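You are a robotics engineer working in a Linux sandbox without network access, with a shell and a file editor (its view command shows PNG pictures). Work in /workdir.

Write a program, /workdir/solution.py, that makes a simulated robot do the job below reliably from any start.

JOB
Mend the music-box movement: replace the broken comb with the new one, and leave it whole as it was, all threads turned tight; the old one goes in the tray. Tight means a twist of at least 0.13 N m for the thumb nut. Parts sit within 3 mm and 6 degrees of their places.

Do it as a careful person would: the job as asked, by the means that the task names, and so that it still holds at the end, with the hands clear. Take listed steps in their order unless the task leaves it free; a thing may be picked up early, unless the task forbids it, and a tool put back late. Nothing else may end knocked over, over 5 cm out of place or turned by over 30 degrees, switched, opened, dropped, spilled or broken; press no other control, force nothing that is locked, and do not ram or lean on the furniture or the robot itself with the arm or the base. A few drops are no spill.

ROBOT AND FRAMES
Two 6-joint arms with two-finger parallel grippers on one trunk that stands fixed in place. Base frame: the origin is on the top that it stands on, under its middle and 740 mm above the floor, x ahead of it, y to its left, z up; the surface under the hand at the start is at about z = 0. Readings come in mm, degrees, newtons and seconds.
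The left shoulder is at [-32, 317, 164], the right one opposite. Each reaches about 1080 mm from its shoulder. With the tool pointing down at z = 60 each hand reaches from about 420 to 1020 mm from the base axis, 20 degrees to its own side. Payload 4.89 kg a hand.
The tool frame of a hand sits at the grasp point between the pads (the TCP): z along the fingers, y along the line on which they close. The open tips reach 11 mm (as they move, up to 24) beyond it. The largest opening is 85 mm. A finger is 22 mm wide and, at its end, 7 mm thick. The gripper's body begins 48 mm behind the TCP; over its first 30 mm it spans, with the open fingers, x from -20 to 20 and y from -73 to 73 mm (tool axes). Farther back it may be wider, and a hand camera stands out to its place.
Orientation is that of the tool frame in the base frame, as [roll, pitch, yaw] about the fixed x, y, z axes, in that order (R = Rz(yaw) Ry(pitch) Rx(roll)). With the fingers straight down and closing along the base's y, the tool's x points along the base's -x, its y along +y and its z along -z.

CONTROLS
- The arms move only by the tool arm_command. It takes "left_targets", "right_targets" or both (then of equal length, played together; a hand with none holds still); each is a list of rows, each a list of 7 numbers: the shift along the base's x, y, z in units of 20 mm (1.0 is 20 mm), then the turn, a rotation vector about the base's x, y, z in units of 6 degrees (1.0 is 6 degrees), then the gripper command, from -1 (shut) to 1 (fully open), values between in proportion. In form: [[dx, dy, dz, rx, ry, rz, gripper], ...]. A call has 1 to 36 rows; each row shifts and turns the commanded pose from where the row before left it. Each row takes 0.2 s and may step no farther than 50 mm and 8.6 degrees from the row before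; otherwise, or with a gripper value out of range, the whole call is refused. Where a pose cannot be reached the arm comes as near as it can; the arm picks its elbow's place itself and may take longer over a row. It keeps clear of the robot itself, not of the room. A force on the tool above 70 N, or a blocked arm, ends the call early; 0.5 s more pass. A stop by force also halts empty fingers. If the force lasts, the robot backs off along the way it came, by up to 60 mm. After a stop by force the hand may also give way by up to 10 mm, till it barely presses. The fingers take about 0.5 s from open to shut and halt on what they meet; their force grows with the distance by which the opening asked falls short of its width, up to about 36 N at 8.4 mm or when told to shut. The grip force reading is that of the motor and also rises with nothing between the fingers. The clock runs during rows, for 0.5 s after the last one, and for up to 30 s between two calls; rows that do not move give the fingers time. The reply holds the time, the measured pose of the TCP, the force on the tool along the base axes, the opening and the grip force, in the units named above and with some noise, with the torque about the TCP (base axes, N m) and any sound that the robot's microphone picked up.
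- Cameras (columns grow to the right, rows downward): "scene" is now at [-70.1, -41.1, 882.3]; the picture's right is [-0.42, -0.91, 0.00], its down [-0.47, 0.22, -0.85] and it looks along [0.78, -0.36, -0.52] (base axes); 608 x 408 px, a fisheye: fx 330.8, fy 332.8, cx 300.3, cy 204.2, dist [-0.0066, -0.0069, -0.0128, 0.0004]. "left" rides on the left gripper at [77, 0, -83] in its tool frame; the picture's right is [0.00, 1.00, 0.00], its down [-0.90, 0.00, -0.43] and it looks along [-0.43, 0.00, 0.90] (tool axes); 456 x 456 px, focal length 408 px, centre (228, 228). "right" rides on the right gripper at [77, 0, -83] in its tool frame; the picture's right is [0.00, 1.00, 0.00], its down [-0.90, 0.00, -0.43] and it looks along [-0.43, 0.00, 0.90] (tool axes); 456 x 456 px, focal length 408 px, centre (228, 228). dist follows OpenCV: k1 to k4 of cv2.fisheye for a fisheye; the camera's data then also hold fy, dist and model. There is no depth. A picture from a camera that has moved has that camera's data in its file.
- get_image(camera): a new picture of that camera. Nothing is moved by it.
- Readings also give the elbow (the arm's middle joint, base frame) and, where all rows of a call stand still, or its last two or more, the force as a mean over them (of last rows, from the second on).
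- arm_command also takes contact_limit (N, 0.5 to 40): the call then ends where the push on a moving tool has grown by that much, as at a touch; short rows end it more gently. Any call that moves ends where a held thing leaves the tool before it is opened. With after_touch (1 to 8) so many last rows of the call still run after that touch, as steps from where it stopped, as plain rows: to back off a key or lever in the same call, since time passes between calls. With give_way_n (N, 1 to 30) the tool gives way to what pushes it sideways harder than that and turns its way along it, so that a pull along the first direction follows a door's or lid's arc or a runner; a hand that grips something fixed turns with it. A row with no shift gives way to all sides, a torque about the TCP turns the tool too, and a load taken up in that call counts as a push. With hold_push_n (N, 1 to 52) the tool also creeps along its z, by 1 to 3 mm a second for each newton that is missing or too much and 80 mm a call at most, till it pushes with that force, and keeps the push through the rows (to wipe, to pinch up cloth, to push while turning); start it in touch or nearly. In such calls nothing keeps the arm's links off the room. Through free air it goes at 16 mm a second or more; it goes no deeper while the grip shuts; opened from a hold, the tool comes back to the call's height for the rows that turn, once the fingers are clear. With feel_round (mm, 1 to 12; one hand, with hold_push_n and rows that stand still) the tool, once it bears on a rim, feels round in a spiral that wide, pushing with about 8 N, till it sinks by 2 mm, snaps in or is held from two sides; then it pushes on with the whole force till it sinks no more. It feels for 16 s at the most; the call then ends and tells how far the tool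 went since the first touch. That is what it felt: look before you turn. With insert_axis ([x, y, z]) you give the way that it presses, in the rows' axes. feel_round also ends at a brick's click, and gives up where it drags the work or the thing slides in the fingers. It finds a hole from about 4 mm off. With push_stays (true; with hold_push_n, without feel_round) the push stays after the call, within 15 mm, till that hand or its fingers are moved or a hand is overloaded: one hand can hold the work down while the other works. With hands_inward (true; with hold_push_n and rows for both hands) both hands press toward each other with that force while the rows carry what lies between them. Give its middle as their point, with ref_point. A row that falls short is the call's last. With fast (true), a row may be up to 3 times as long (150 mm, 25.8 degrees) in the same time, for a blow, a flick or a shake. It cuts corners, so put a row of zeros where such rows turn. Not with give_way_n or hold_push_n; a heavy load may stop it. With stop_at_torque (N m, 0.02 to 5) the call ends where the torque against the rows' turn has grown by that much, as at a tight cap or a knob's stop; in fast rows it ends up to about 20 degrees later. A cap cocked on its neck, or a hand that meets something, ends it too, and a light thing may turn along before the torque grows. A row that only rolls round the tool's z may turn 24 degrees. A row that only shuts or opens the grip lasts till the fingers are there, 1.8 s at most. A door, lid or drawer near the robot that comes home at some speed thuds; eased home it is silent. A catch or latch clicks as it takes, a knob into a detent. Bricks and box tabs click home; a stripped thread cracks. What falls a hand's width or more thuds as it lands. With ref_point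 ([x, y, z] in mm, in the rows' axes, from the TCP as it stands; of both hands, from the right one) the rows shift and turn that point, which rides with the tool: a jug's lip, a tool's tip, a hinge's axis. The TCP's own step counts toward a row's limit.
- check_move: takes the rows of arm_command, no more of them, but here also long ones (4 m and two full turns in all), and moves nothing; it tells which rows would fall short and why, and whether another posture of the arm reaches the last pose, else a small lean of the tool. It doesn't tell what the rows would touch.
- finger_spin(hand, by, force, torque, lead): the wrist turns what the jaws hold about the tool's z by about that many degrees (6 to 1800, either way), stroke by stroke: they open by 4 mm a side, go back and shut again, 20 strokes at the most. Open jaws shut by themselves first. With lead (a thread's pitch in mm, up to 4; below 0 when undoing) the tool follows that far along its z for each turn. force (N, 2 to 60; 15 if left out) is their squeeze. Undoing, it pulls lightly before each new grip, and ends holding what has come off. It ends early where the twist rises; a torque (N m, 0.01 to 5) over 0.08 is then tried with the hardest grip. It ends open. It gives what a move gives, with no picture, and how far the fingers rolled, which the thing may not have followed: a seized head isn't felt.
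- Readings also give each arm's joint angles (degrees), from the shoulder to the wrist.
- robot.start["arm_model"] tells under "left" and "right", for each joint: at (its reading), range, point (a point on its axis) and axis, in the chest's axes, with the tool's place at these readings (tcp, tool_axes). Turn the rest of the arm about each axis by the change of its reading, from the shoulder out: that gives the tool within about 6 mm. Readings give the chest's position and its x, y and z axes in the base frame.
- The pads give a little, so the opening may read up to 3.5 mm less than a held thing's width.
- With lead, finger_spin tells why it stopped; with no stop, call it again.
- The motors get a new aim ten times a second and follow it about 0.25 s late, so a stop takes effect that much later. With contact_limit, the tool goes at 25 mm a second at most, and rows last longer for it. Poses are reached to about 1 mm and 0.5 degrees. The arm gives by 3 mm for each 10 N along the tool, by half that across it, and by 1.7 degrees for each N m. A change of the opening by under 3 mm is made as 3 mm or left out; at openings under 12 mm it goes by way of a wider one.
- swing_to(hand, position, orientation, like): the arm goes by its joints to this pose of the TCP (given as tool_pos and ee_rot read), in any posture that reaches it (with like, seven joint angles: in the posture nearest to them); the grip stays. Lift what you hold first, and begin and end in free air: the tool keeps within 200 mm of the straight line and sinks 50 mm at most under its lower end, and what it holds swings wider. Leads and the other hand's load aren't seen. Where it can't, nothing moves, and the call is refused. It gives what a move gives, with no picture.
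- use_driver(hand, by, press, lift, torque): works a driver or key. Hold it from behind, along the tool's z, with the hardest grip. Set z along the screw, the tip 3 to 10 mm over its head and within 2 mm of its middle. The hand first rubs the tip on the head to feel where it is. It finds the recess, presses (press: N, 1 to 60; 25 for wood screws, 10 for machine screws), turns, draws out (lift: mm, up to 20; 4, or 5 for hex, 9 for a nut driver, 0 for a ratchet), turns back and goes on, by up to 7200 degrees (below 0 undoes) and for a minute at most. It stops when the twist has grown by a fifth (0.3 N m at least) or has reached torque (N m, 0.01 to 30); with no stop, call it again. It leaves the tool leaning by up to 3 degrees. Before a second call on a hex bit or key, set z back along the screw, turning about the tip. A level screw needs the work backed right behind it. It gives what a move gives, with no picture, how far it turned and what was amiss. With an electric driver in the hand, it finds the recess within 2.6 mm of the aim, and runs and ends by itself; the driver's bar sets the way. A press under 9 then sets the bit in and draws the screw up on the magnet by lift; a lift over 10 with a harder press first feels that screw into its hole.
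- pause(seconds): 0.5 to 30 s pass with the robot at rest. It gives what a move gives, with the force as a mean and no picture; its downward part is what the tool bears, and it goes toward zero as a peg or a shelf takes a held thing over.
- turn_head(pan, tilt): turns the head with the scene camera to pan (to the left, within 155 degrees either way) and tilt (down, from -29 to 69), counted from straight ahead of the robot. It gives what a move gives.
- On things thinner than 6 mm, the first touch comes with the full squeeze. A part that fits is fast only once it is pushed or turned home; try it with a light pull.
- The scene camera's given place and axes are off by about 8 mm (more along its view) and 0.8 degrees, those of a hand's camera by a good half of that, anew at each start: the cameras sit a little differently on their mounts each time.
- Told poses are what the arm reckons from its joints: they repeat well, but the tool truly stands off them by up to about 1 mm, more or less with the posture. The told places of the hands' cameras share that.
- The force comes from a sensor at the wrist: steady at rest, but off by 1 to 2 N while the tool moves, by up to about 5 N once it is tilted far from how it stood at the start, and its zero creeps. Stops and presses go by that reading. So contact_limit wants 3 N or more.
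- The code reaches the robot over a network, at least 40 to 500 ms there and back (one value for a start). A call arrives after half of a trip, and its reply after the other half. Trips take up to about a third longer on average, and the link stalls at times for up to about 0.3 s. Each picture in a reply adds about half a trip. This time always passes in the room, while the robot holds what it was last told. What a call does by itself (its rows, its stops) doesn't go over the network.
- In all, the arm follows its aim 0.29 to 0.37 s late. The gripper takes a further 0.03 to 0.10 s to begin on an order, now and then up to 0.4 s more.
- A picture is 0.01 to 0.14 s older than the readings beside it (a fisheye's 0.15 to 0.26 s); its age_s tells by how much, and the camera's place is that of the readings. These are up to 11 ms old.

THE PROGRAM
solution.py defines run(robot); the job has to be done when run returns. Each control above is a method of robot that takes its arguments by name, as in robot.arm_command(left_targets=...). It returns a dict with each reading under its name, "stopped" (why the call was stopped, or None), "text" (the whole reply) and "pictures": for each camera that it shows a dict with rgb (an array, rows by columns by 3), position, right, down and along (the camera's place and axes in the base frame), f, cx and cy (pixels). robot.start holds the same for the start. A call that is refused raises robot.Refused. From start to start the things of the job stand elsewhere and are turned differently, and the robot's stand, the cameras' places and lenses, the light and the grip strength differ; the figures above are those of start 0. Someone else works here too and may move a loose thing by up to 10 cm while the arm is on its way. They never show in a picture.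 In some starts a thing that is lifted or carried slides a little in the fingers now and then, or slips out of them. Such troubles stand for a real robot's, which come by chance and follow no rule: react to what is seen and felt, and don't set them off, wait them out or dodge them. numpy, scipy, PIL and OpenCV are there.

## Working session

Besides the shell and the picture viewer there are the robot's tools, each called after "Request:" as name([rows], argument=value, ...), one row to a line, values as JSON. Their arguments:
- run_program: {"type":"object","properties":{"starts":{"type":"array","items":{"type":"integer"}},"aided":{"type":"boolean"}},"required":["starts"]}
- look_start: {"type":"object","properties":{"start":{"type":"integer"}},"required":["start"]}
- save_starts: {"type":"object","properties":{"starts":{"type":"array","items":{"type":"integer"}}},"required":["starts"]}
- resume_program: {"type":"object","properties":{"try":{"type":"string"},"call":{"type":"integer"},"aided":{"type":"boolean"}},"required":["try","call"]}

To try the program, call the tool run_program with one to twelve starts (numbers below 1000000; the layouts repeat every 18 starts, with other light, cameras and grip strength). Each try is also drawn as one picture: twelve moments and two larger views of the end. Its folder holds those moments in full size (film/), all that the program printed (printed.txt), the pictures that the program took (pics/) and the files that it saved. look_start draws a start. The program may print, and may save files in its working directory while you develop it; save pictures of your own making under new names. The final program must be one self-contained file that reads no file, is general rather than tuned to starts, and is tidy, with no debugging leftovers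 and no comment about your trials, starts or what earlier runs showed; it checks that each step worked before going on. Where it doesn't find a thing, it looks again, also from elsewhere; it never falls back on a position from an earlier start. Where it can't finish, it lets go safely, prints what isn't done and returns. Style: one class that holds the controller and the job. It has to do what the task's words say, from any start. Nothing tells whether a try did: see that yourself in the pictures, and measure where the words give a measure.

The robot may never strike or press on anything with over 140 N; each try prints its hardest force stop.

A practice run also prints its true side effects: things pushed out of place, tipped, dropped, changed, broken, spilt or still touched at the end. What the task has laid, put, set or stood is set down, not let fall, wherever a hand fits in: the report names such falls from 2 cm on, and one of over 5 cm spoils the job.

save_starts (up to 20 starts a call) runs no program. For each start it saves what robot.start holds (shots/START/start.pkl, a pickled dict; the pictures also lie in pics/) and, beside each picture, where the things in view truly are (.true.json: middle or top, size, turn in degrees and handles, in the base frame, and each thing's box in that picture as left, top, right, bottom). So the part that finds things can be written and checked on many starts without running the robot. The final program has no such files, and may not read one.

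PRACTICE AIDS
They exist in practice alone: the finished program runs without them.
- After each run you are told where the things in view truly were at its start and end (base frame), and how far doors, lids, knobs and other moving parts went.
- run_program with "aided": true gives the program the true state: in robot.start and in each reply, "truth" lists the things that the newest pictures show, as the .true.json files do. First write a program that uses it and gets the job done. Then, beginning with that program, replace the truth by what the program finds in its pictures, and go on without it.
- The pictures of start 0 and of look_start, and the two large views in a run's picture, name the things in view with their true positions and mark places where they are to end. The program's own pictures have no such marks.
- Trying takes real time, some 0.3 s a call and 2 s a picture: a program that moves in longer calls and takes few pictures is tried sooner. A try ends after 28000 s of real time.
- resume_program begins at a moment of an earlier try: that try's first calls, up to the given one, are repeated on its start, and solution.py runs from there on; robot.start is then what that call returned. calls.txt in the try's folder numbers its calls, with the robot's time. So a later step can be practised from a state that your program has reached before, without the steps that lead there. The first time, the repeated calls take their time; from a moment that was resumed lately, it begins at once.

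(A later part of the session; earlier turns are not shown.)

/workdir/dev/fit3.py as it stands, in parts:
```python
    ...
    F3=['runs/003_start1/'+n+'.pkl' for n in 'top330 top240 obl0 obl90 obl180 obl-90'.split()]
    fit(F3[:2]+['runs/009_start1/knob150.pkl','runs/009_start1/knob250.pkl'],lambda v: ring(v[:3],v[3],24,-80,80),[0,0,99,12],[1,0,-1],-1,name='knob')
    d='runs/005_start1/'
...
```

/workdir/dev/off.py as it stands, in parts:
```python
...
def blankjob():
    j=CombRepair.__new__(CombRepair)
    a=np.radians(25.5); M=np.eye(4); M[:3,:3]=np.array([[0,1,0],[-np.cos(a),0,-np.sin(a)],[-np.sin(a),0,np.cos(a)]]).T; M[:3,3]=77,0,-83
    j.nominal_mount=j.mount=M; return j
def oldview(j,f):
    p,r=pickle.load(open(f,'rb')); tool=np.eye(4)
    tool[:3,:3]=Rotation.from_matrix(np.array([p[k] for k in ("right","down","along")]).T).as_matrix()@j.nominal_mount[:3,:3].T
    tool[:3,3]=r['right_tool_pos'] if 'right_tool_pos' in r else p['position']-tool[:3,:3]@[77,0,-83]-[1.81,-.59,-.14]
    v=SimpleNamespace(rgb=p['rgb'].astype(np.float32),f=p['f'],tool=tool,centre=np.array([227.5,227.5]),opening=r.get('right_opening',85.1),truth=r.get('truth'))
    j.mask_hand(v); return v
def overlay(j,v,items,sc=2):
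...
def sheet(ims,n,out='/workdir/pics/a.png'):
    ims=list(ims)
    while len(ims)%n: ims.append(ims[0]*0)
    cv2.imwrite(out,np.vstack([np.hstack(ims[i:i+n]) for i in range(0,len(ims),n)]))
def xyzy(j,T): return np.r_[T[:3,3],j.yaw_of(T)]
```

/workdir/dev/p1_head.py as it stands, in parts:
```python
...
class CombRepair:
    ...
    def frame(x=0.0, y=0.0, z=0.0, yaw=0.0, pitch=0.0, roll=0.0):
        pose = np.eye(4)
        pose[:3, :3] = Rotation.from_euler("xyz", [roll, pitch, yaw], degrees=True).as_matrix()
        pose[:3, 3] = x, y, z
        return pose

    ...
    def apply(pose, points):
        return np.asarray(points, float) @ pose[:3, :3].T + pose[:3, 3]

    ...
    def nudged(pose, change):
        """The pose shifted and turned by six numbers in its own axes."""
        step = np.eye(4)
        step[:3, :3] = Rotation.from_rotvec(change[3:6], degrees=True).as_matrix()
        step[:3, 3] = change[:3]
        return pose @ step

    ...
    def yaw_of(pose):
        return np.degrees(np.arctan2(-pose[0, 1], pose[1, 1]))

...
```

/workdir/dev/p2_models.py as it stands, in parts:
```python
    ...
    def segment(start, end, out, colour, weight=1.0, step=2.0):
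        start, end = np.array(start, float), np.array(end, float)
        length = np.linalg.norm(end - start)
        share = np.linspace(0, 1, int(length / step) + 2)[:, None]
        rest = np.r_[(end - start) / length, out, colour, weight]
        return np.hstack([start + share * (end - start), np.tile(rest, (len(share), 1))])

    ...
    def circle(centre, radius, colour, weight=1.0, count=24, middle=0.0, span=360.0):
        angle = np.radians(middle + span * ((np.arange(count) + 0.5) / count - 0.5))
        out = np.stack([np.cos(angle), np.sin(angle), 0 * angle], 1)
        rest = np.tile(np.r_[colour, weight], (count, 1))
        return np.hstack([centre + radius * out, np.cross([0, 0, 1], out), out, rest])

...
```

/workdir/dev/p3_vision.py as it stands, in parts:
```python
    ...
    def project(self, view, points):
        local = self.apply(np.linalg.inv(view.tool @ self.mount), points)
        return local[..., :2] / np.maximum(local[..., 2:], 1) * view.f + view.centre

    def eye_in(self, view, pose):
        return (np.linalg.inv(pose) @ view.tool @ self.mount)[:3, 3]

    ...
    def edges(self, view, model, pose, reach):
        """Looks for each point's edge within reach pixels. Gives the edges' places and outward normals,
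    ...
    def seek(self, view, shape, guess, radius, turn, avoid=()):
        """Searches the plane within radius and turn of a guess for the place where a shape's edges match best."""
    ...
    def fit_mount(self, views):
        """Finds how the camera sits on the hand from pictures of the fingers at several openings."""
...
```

View /workdir/pics/a.png

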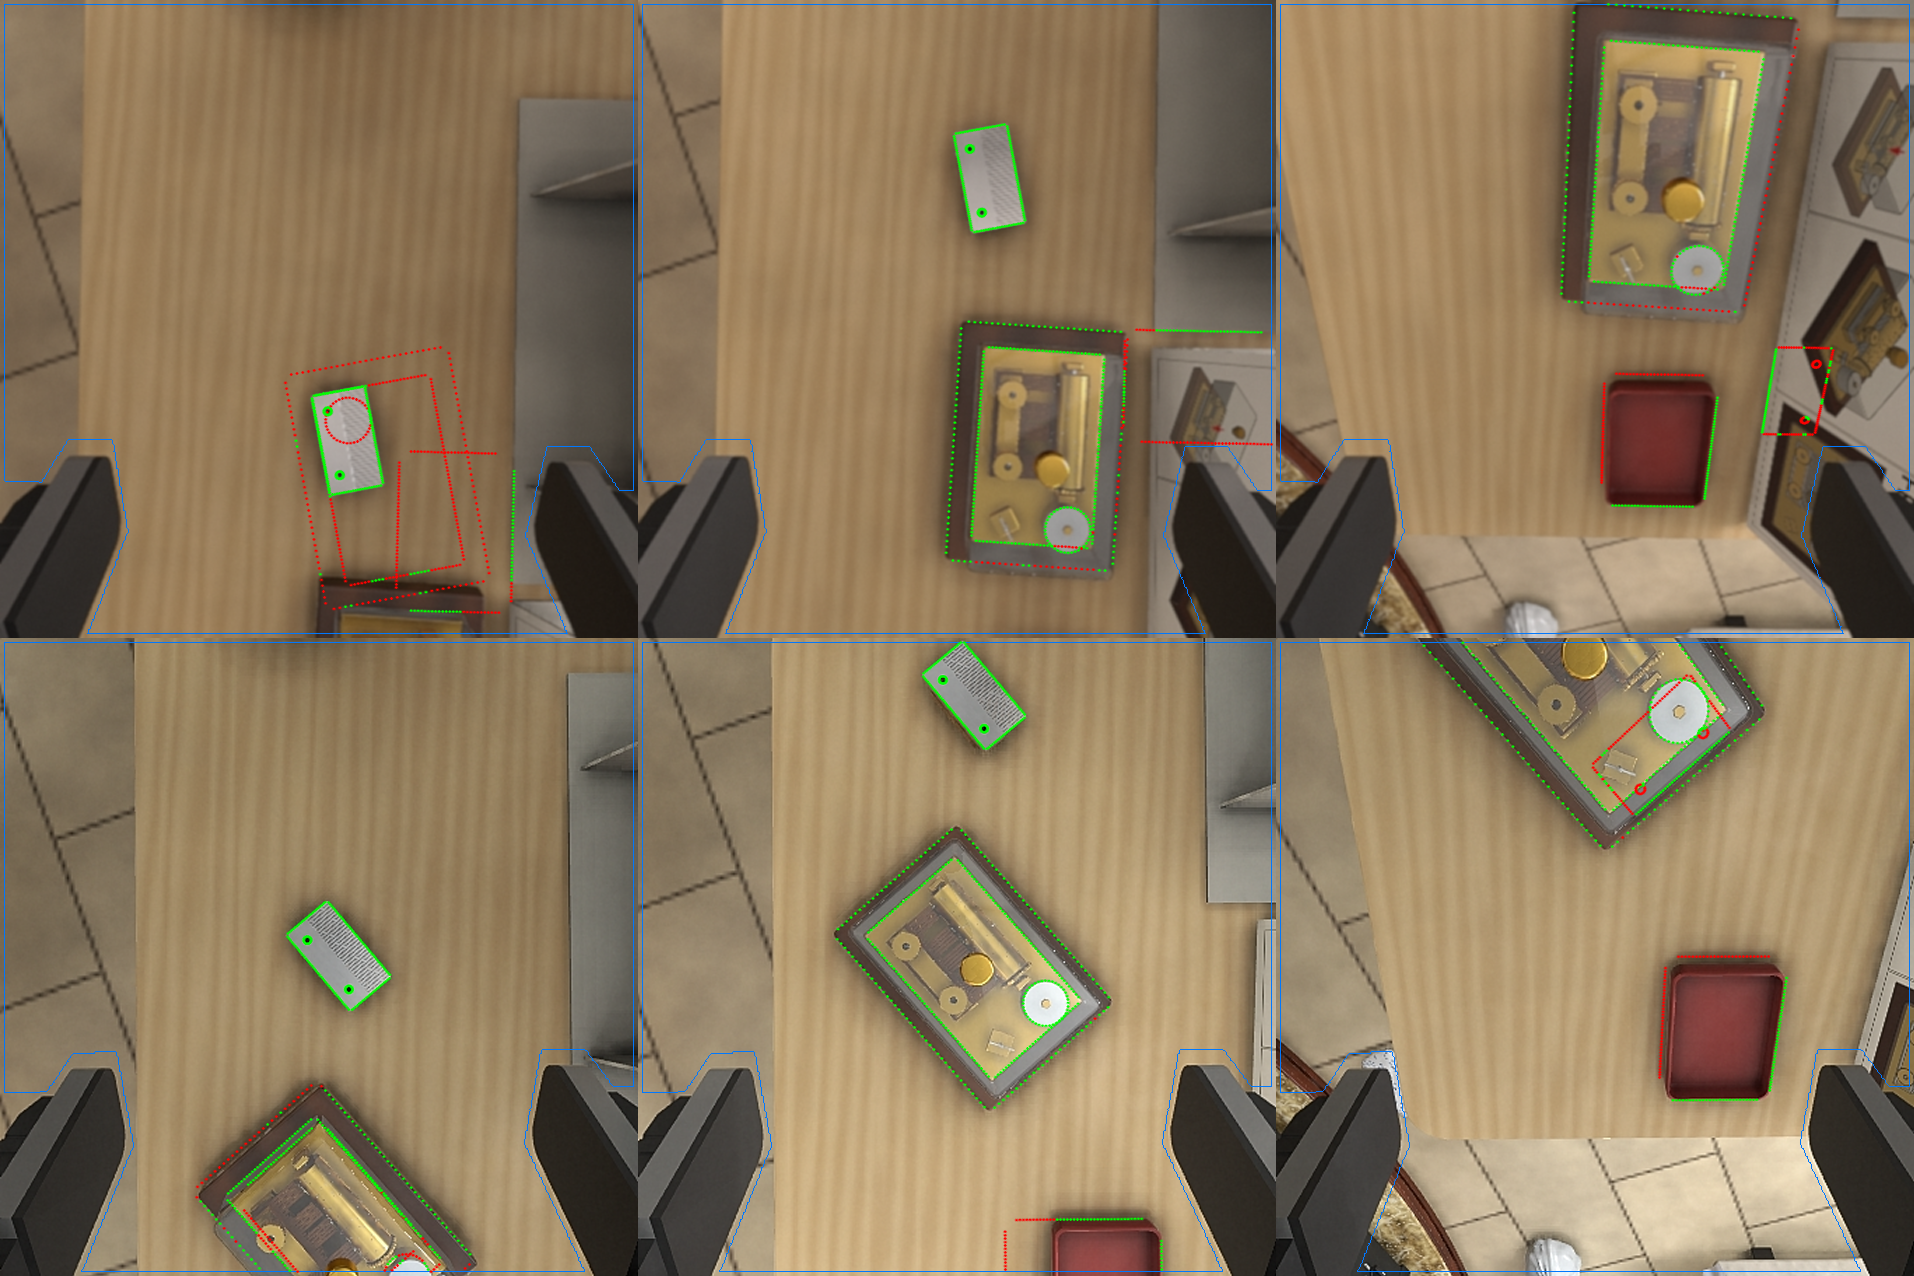

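```bash
cd /workdir/dev; cat mont.py; cat > t4.py <<'E'
from off import *
j=blankjob()
ims=[]
for f in ['005_start1/n0a','005_start1/n0b','005_start1/n0c1','005_start1/n0d','005_start1/n0e','005_start1/n1a','005_start1/bar0','005_start1/bar1','005_start1/bar2','005_start1/bar3','005_start1/old0','005_start1/old1','009_start1/knob250','009_start1/knob150','009_start1/c90_50']:
    v=oldview(j,f'/workdir/runs/{f}.pkl'); im=v.rgb[:,:,::-1].astype(np.uint8).copy(); cv2.putText(im,f'{f[-8:]} {xyzy(j,v.tool).round()}',(5,15),0,.45,(255,255,255)); ims.append(im)
sheet(ims,5)
E
python3 t4.py; ls ../runs/004_start1
```

```text
import sys,pickle,cv2,numpy as np
def load(f):
    if f.endswith('.pkl'): return pickle.load(open(f,'rb'))[0]['rgb'][:,:,::-1].copy()
    return cv2.imread(f)
out=sys.argv[1]; n=int(sys.argv[2]); sc=float(sys.argv[3]); fs=sys.argv[4:]
ims=[]
for f in fs:
    rot=f.endswith('@')
    im=load(f.rstrip('@'))
    if rot: im=im[::-1,::-1].copy()
    ims.append(cv2.resize(im,None,fx=sc,fy=sc,interpolation=cv2.INTER_CUBIC if sc>=1 else cv2.INTER_AREA))
H=max(i.shape[0] for i in ims);W=max(i.shape[1] for i in ims)
ims=[cv2.copyMakeBorder(i,0,H-i.shape[0],0,W-i.shape[1],0) for i in ims]
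while len(ims)%n: ims.append(ims[0]*0)
cv2.imwrite(out,np.vstack([np.hstack(ims[i:i+n]) for i in range(0,len(ims),n)]))
calls.txt
d-90.pkl
d0.pkl
d180.pkl
d90.pkl
f0.pkl
f30.pkl
f60.pkl
f85.pkl
film
film.png
knob.pkl
knob2.pkl
knob3.pkl
obl-90.pkl
obl0.pkl
obl180.pkl
obl90.pkl
pics
printed.txt
solution.py
top180.pkl
top260.pkl
```

View /workdir/pics/a.png

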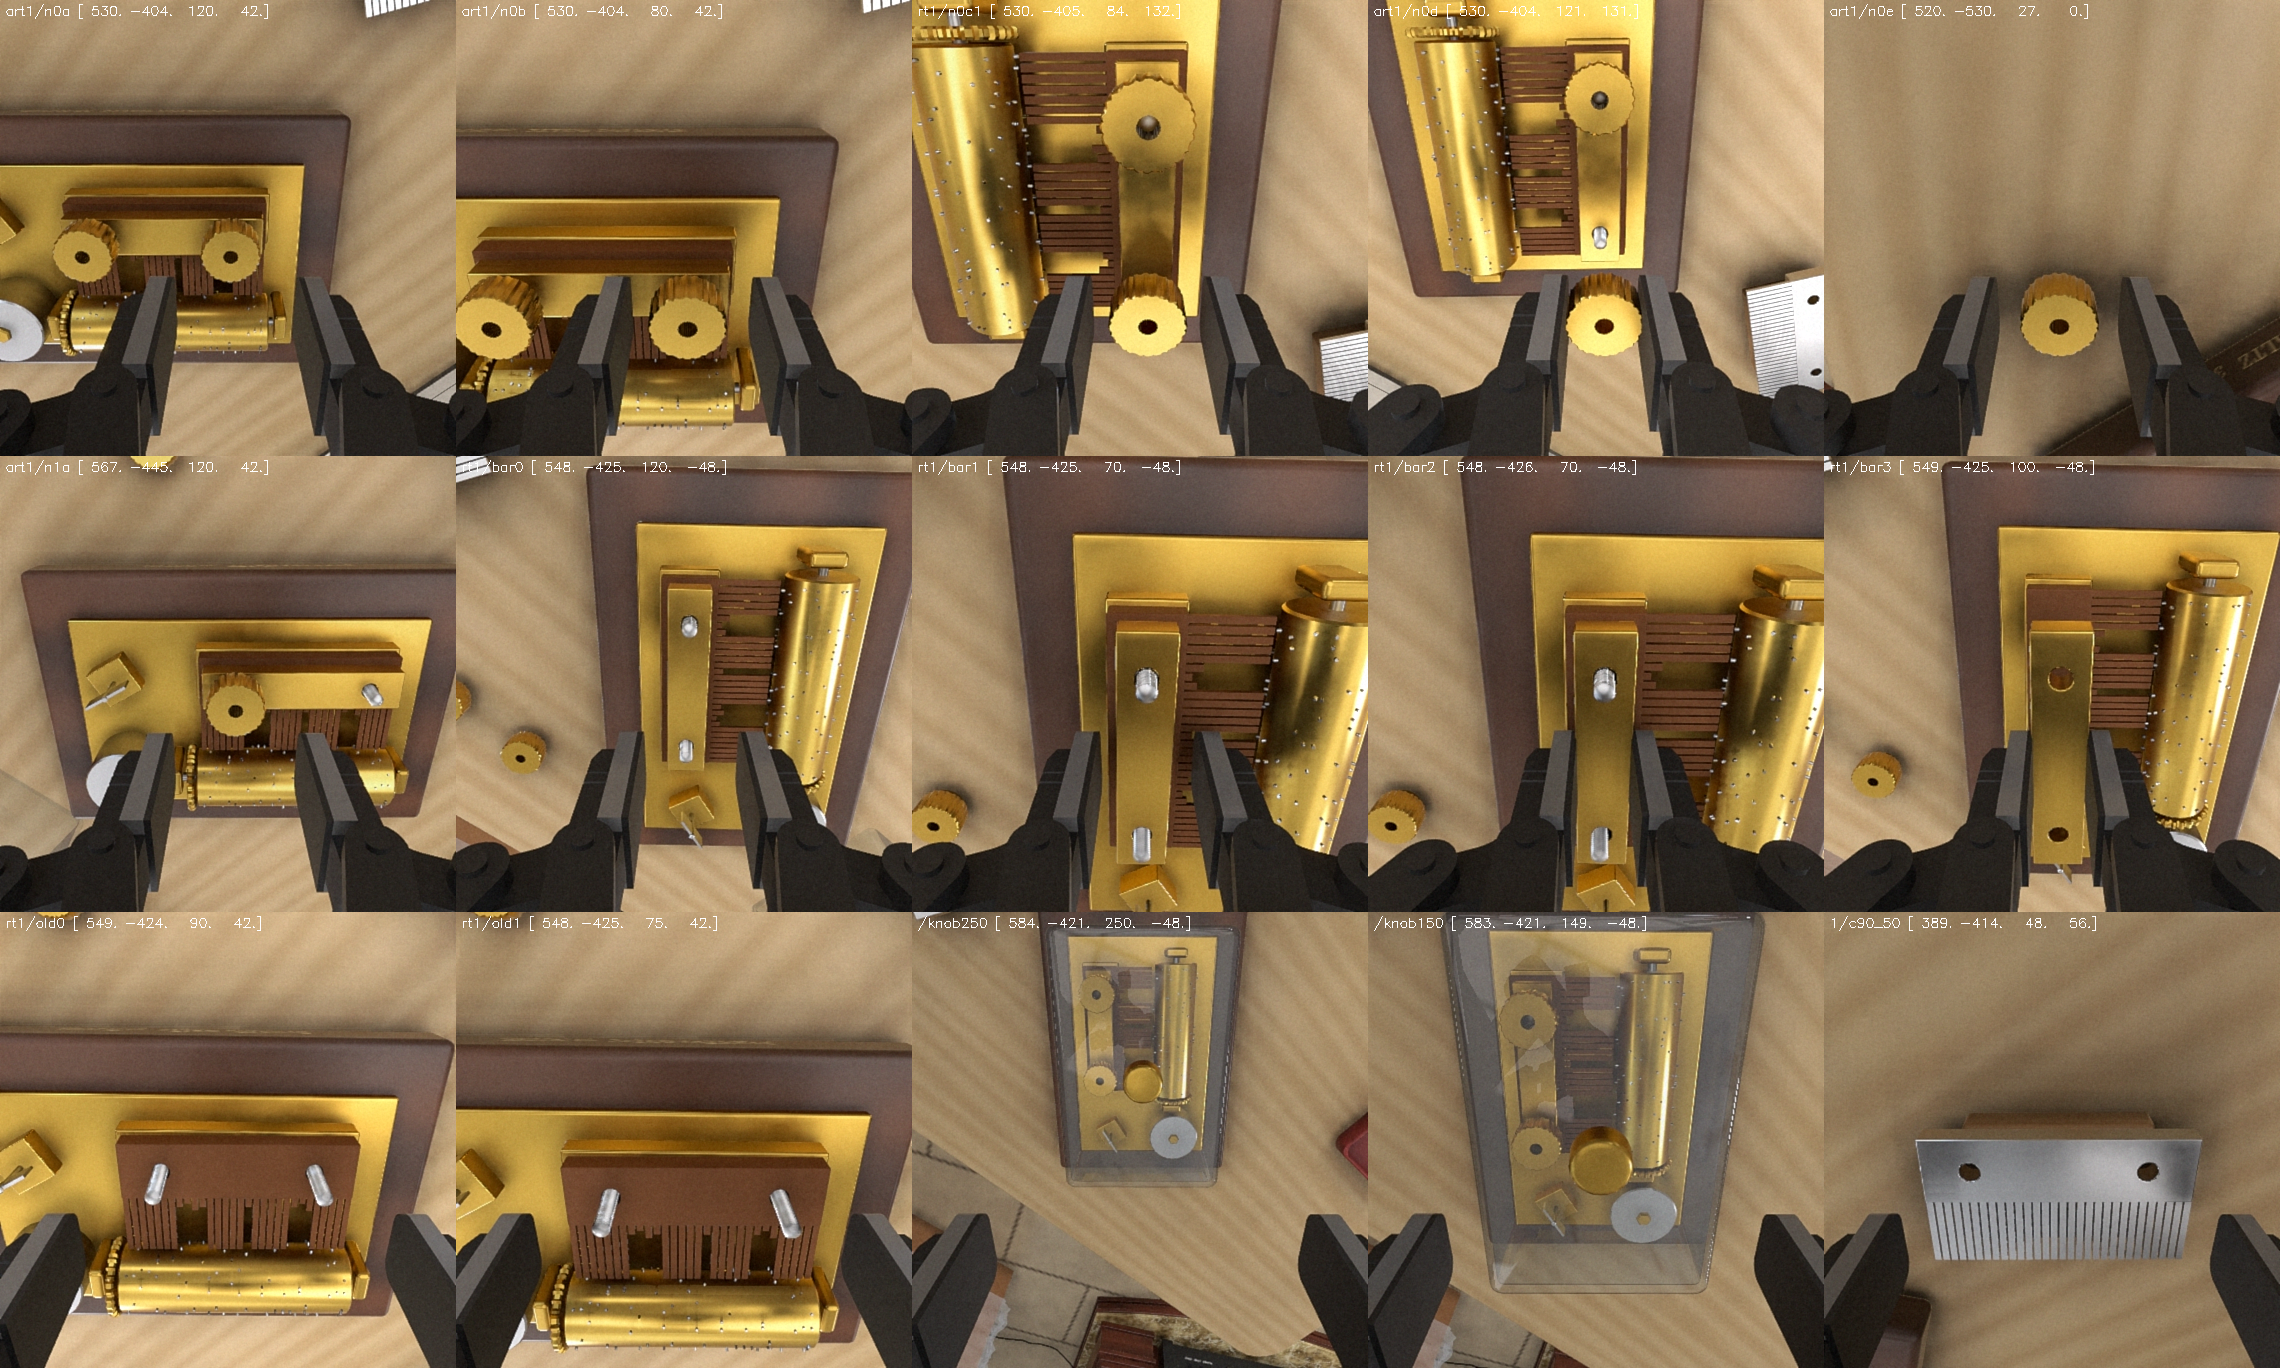

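```bash
cd /workdir/dev; cat > t4.py <<'E'
from off import *
j=blankjob()
ims=[]
for f in ['004_start1/knob','004_start1/knob2','004_start1/knob3','009_start3/knob150','009_start16/knob150','009_start7/knob250']:
    v=oldview(j,f'/workdir/runs/{f}.pkl'); im=cv2.resize(v.rgb[:,:,::-1].astype(np.uint8),None,fx=1.4,fy=1.4,interpolation=cv2.INTER_CUBIC); cv2.putText(im,f'{f[-8:]} {xyzy(j,v.tool).round()}',(5,15),0,.45,(255,255,255)); ims.append(im)
sheet(ims,3)
E
python3 t4.py; sed -n '/^def run/,$p' ../runs/004_start1/solution.py | head -30; ls ../runs/002_start1 ../runs/003_start1
```

```text
def run(robot):
    b=B(robot)
    m=b.thing('music box movement')[0]; c=np.array(m['centre']); yaw=m['yaw']
    M=lambda x,y,z: np.array([c[0],c[1],0])+Rz(yaw)@[x,y,z]
    b.move([560,-430,300])
    b.move([780,-490,80],down(0),hold=2); b.show('over'); b.pic('f85')
    for w in (85,60,30,0):
        b.move(open=w,hold=4); b.show(f'w{w}'); b.pic(f'f{w}')
        b.move([780,-490,35]); 
        b.move([780,-490,0],step=2,contact_limit=4); b.show('touch'); 
        if w==85: print(b.last['text'][:300])
        b.last=robot.pause(seconds=0.6); b.show('pause')
        b.move(hold=1); b.show('zero row')
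        b.move([780,-490,80]); b.show('up')
    b.move([780,-490,180])
    b.move(M(0,0,180),down(yaw),open=50); b.show()
    b.move(M(0,0,110)); b.show(); b.pic('knob')
    b.move(open=0,hold=4); b.show('grip'); b.pic('knob2')
    b.move(M(0,0,125),step=3); b.show('lift')
    b.move(M(0,0,190),step=10,hold=3); b.show('lift'); b.pic('knob3')
    b.move([800,-490,190],down(0)); b.show()
    b.move([800,-490,100]);b.move([800,-490,70],step=2,contact_limit=4); b.show('down')
    b.move(open=50,hold=4); b.show()
    b.move([800,-490,200],open=85)
    b.move(M(0,0,200),down(yaw))
    for h in (260,180):
        b.cam(M(-10,-10,h),[0,0,-1],Rz(yaw)@[0,1,0]); b.show(); b.pic(f'top{h}')
    for a in (180,90,0,-90):
        b.move(M(-20,-28,150),down(yaw+(a+b_a)/2 if a!=180 else yaw+90)); b_a=a
        b.move(M(-20,-28,130),down(yaw+a)); b.show(); b.pic(f'd{a}')
../runs/002_start1:
pics

../runs/003_start1:
calls.txt
comb.pkl
comb2.pkl
comb3.pkl
film
film.png
leaf.pkl
leaf600_0.pkl
leaf600_1.pkl
leaf716_0.pkl
leaf716_1.pkl
leaf830_0.pkl
leaf830_1.pkl
obl-90.pkl
obl0.pkl
obl180.pkl
obl90.pkl
pics
printed.txt
solution.py
top240.pkl
top330.pkl
```

View /workdir/pics/a.png

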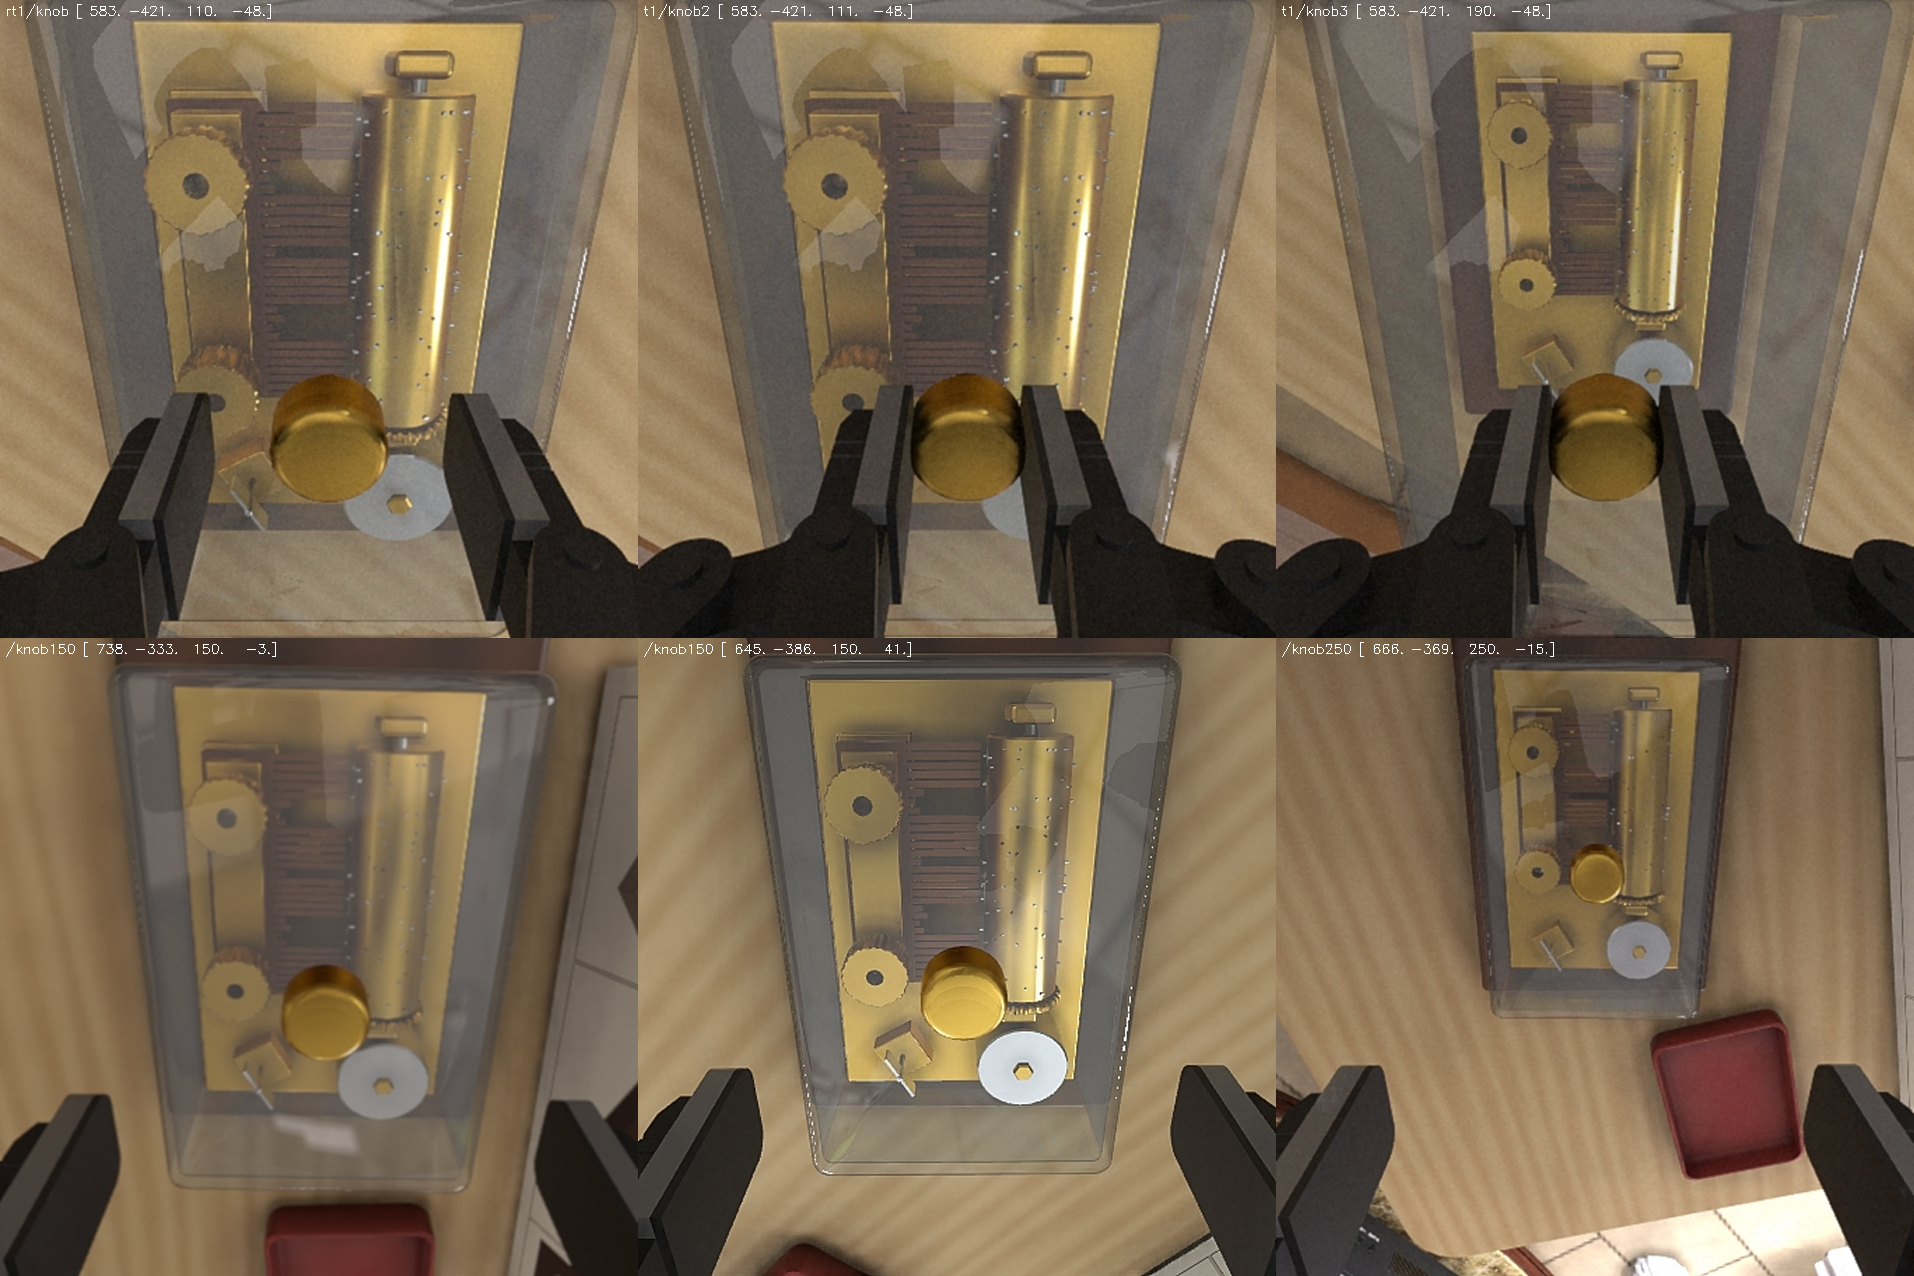

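```bash
cd /workdir/dev; cat >> off.py <<'E'
def parfit(cases,make,p0,reaches=(6,4,2,2),free=None,prior=20):
    """cases: (job,view,pose); make(job,p)->shape; free: list of pose dofs fitted per case"""
    p=np.array(p0,float); free=list(free or []); n=len(p); x=np.r_[p,np.zeros(len(free)*len(cases))]
    def P(x,i):
        c=np.zeros(6); c[free]=x[n+i*len(free):n+(i+1)*len(free)]; return cases[i][0].nudged(cases[i][2],c)
    def M(x,i):
        j,v,T=cases[i]; return make(j,x[:n])(j.eye_in(v,T))
    for r in reaches:
        E=[j.edges(v,M(x,i),P(x,i),r) for i,(j,v,T) in enumerate(cases)]
        def res(x):
            return np.concatenate([(((j.project(v,j.apply(P(x,i),M(x,i)[:,:3]))-E[i][0])*E[i][1]).sum(1))[E[i][2]] for i,(j,v,T) in enumerate(cases)]+[(x[:n]-p)/prior,x[n:]/prior])
        x=least_squares(res,x,loss='cauchy',f_scale=.5).x
    r=res(x); print('params',x[:n],'inliers',(abs(r)<1).mean().round(2),'found',sum(e[2].sum() for e in E),'/',sum(e[3].sum() for e in E),'med',np.median(abs(r)).round(2))
    return x[:n],[P(x,i) for i in range(len(cases))]
def fixedseg(j,a,b,out,col,n,w=1):
    a,b=np.array(a,float),np.array(b,float); return j.segment(a,b,out,col,w,step=np.linalg.norm(b-a)/(n-1.5))
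def rect(j,hx,hy,z,col,inset=8,n=30,eye=None,foot=0):
    o=[]
    for s in(-1,1):
        l=foot if eye is not None and s*eye[0]>70 else z
        o.append(fixedseg(j,(s*hx,-hy+inset,l),(s*hx,hy-inset,l),(s,0,0),col,n))
        l=foot if eye is not None and s*eye[1]>50 else z
        o.append(fixedseg(j,(-hx+inset,s*hy,l),(hx-inset,s*hy,l),(0,s,0),col,n))
    return np.vstack(o)
E
cat > t5.py <<'E'
from off import *
cases=[];tc=[]
for s in (0,1,3,7,15,16):
    j=blankjob(); d=f'/workdir/runs/009_start{s}/'
    j.fit_mount([oldview(j,d+f'f{w}.pkl') for w in (85,60,30)])
    for f in ('knob250','knob150'):
        v=oldview(j,d+f+'.pkl'); g=j.frame(*v.tool[:2,3],0,j.yaw_of(v.tool))
        p,q=j.fit(v,j.movement_model,g,(8,8,2,0,0,5),(10,5,3,2)); print(s,f,xyzy(j,p),round(q,2))
        cases.append((j,v,p@j.frame(z=22)))
    v=oldview(j,d+'sv2.pkl'); g,sc=j.seek(v,j.tray_model,j.frame(900,-400,0),260,90); tc.append((j,v,g))
GREY=np.array([-1.2,-.6,1.4])
mk=lambda j,p: lambda eye: rect(j,p[0],p[1],p[2],GREY)
pc,_=parfit(cases,mk,[84.5,54.5,58],(8,6,4,2,2))
def kn(j,p):
    def f(eye):
        away=np.degrees(np.arctan2(-eye[1],-eye[0]))
        return np.vstack([j.circle((0,0,p[1]),p[0],j.BRASS,1,24,away,180),j.circle((0,0,p[2]),p[0],j.BRASS,.5,16,away+180,140)])
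    return f
pk,_=parfit(cases,kn,[11.9,75.5,65])
tm=lambda j,p: lambda eye: rect(j,p[0],p[1],p[2],j.RED,12,eye=eye,foot=1)
pt,TP=parfit(tc,tm,[62,44,21],(8,6,4,2),free=[0,1,5],prior=5); print([xyzy(j,T).round(1) for T in TP])
sheet([overlay(j,v,[(mk(j,pc),T),(kn(j,pk),T)],1.4) for j,v,T in [cases[i] for i in (1,2,5,8)]]+[overlay(j,v,[(tm(j,pt),T)],1.4) for (j,v,_),T in list(zip(tc,TP))[:2]],3)
E
python3 t5.py
```

```text
0 knob250 [ 630.64 -435.53    0.38   22.63] 0.87
0 knob150 [ 631.05 -435.21    0.4    22.69] 0.7
1 knob250 [ 582.97 -420.28   -0.18  -47.94] 0.93
1 knob150 [ 583.19 -420.66   -0.08  -48.03] 0.83
3 knob250 [ 737.8  -333.61    1.66   -2.99] 0.87
3 knob150 [ 737.79 -333.51    1.1    -2.98] 0.71
7 knob250 [ 664.38 -367.41   -0.68  -15.12] 0.93
7 knob150 [ 665.01 -367.42   -0.23  -15.09] 0.81
15 knob250 [ 734.84 -383.23    1.65  -40.88] 0.95
15 knob150 [ 734.62 -382.92    1.56  -40.91] 0.9
16 knob250 [ 643.5  -387.17   -0.09   41.05] 0.95
16 knob150 [ 644.43 -386.46    0.1    41.03] 0.76
params [83.71 53.62 54.47] inliers 0.8 found 1301 / 1368 med 0.43
params [11.69 75.56 64.66] inliers 0.73 found 463 / 480 med 0.49
params [62.46 45.31 16.65] inliers 0.95 found 720 / 720 med 0.12
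[array([ 926.1, -326.2,    0. ,    0. ]), array([ 825. , -325.1,    0. ,   -0.2]), array([ 977. , -325.1,    0. ,   -0. ]), array([ 875.3, -324.7,    0. ,    0. ]), array([ 978.9, -275. ,    0. ,    0.2]), array([ 923.2, -274.4,    0. ,    0.1])]
```

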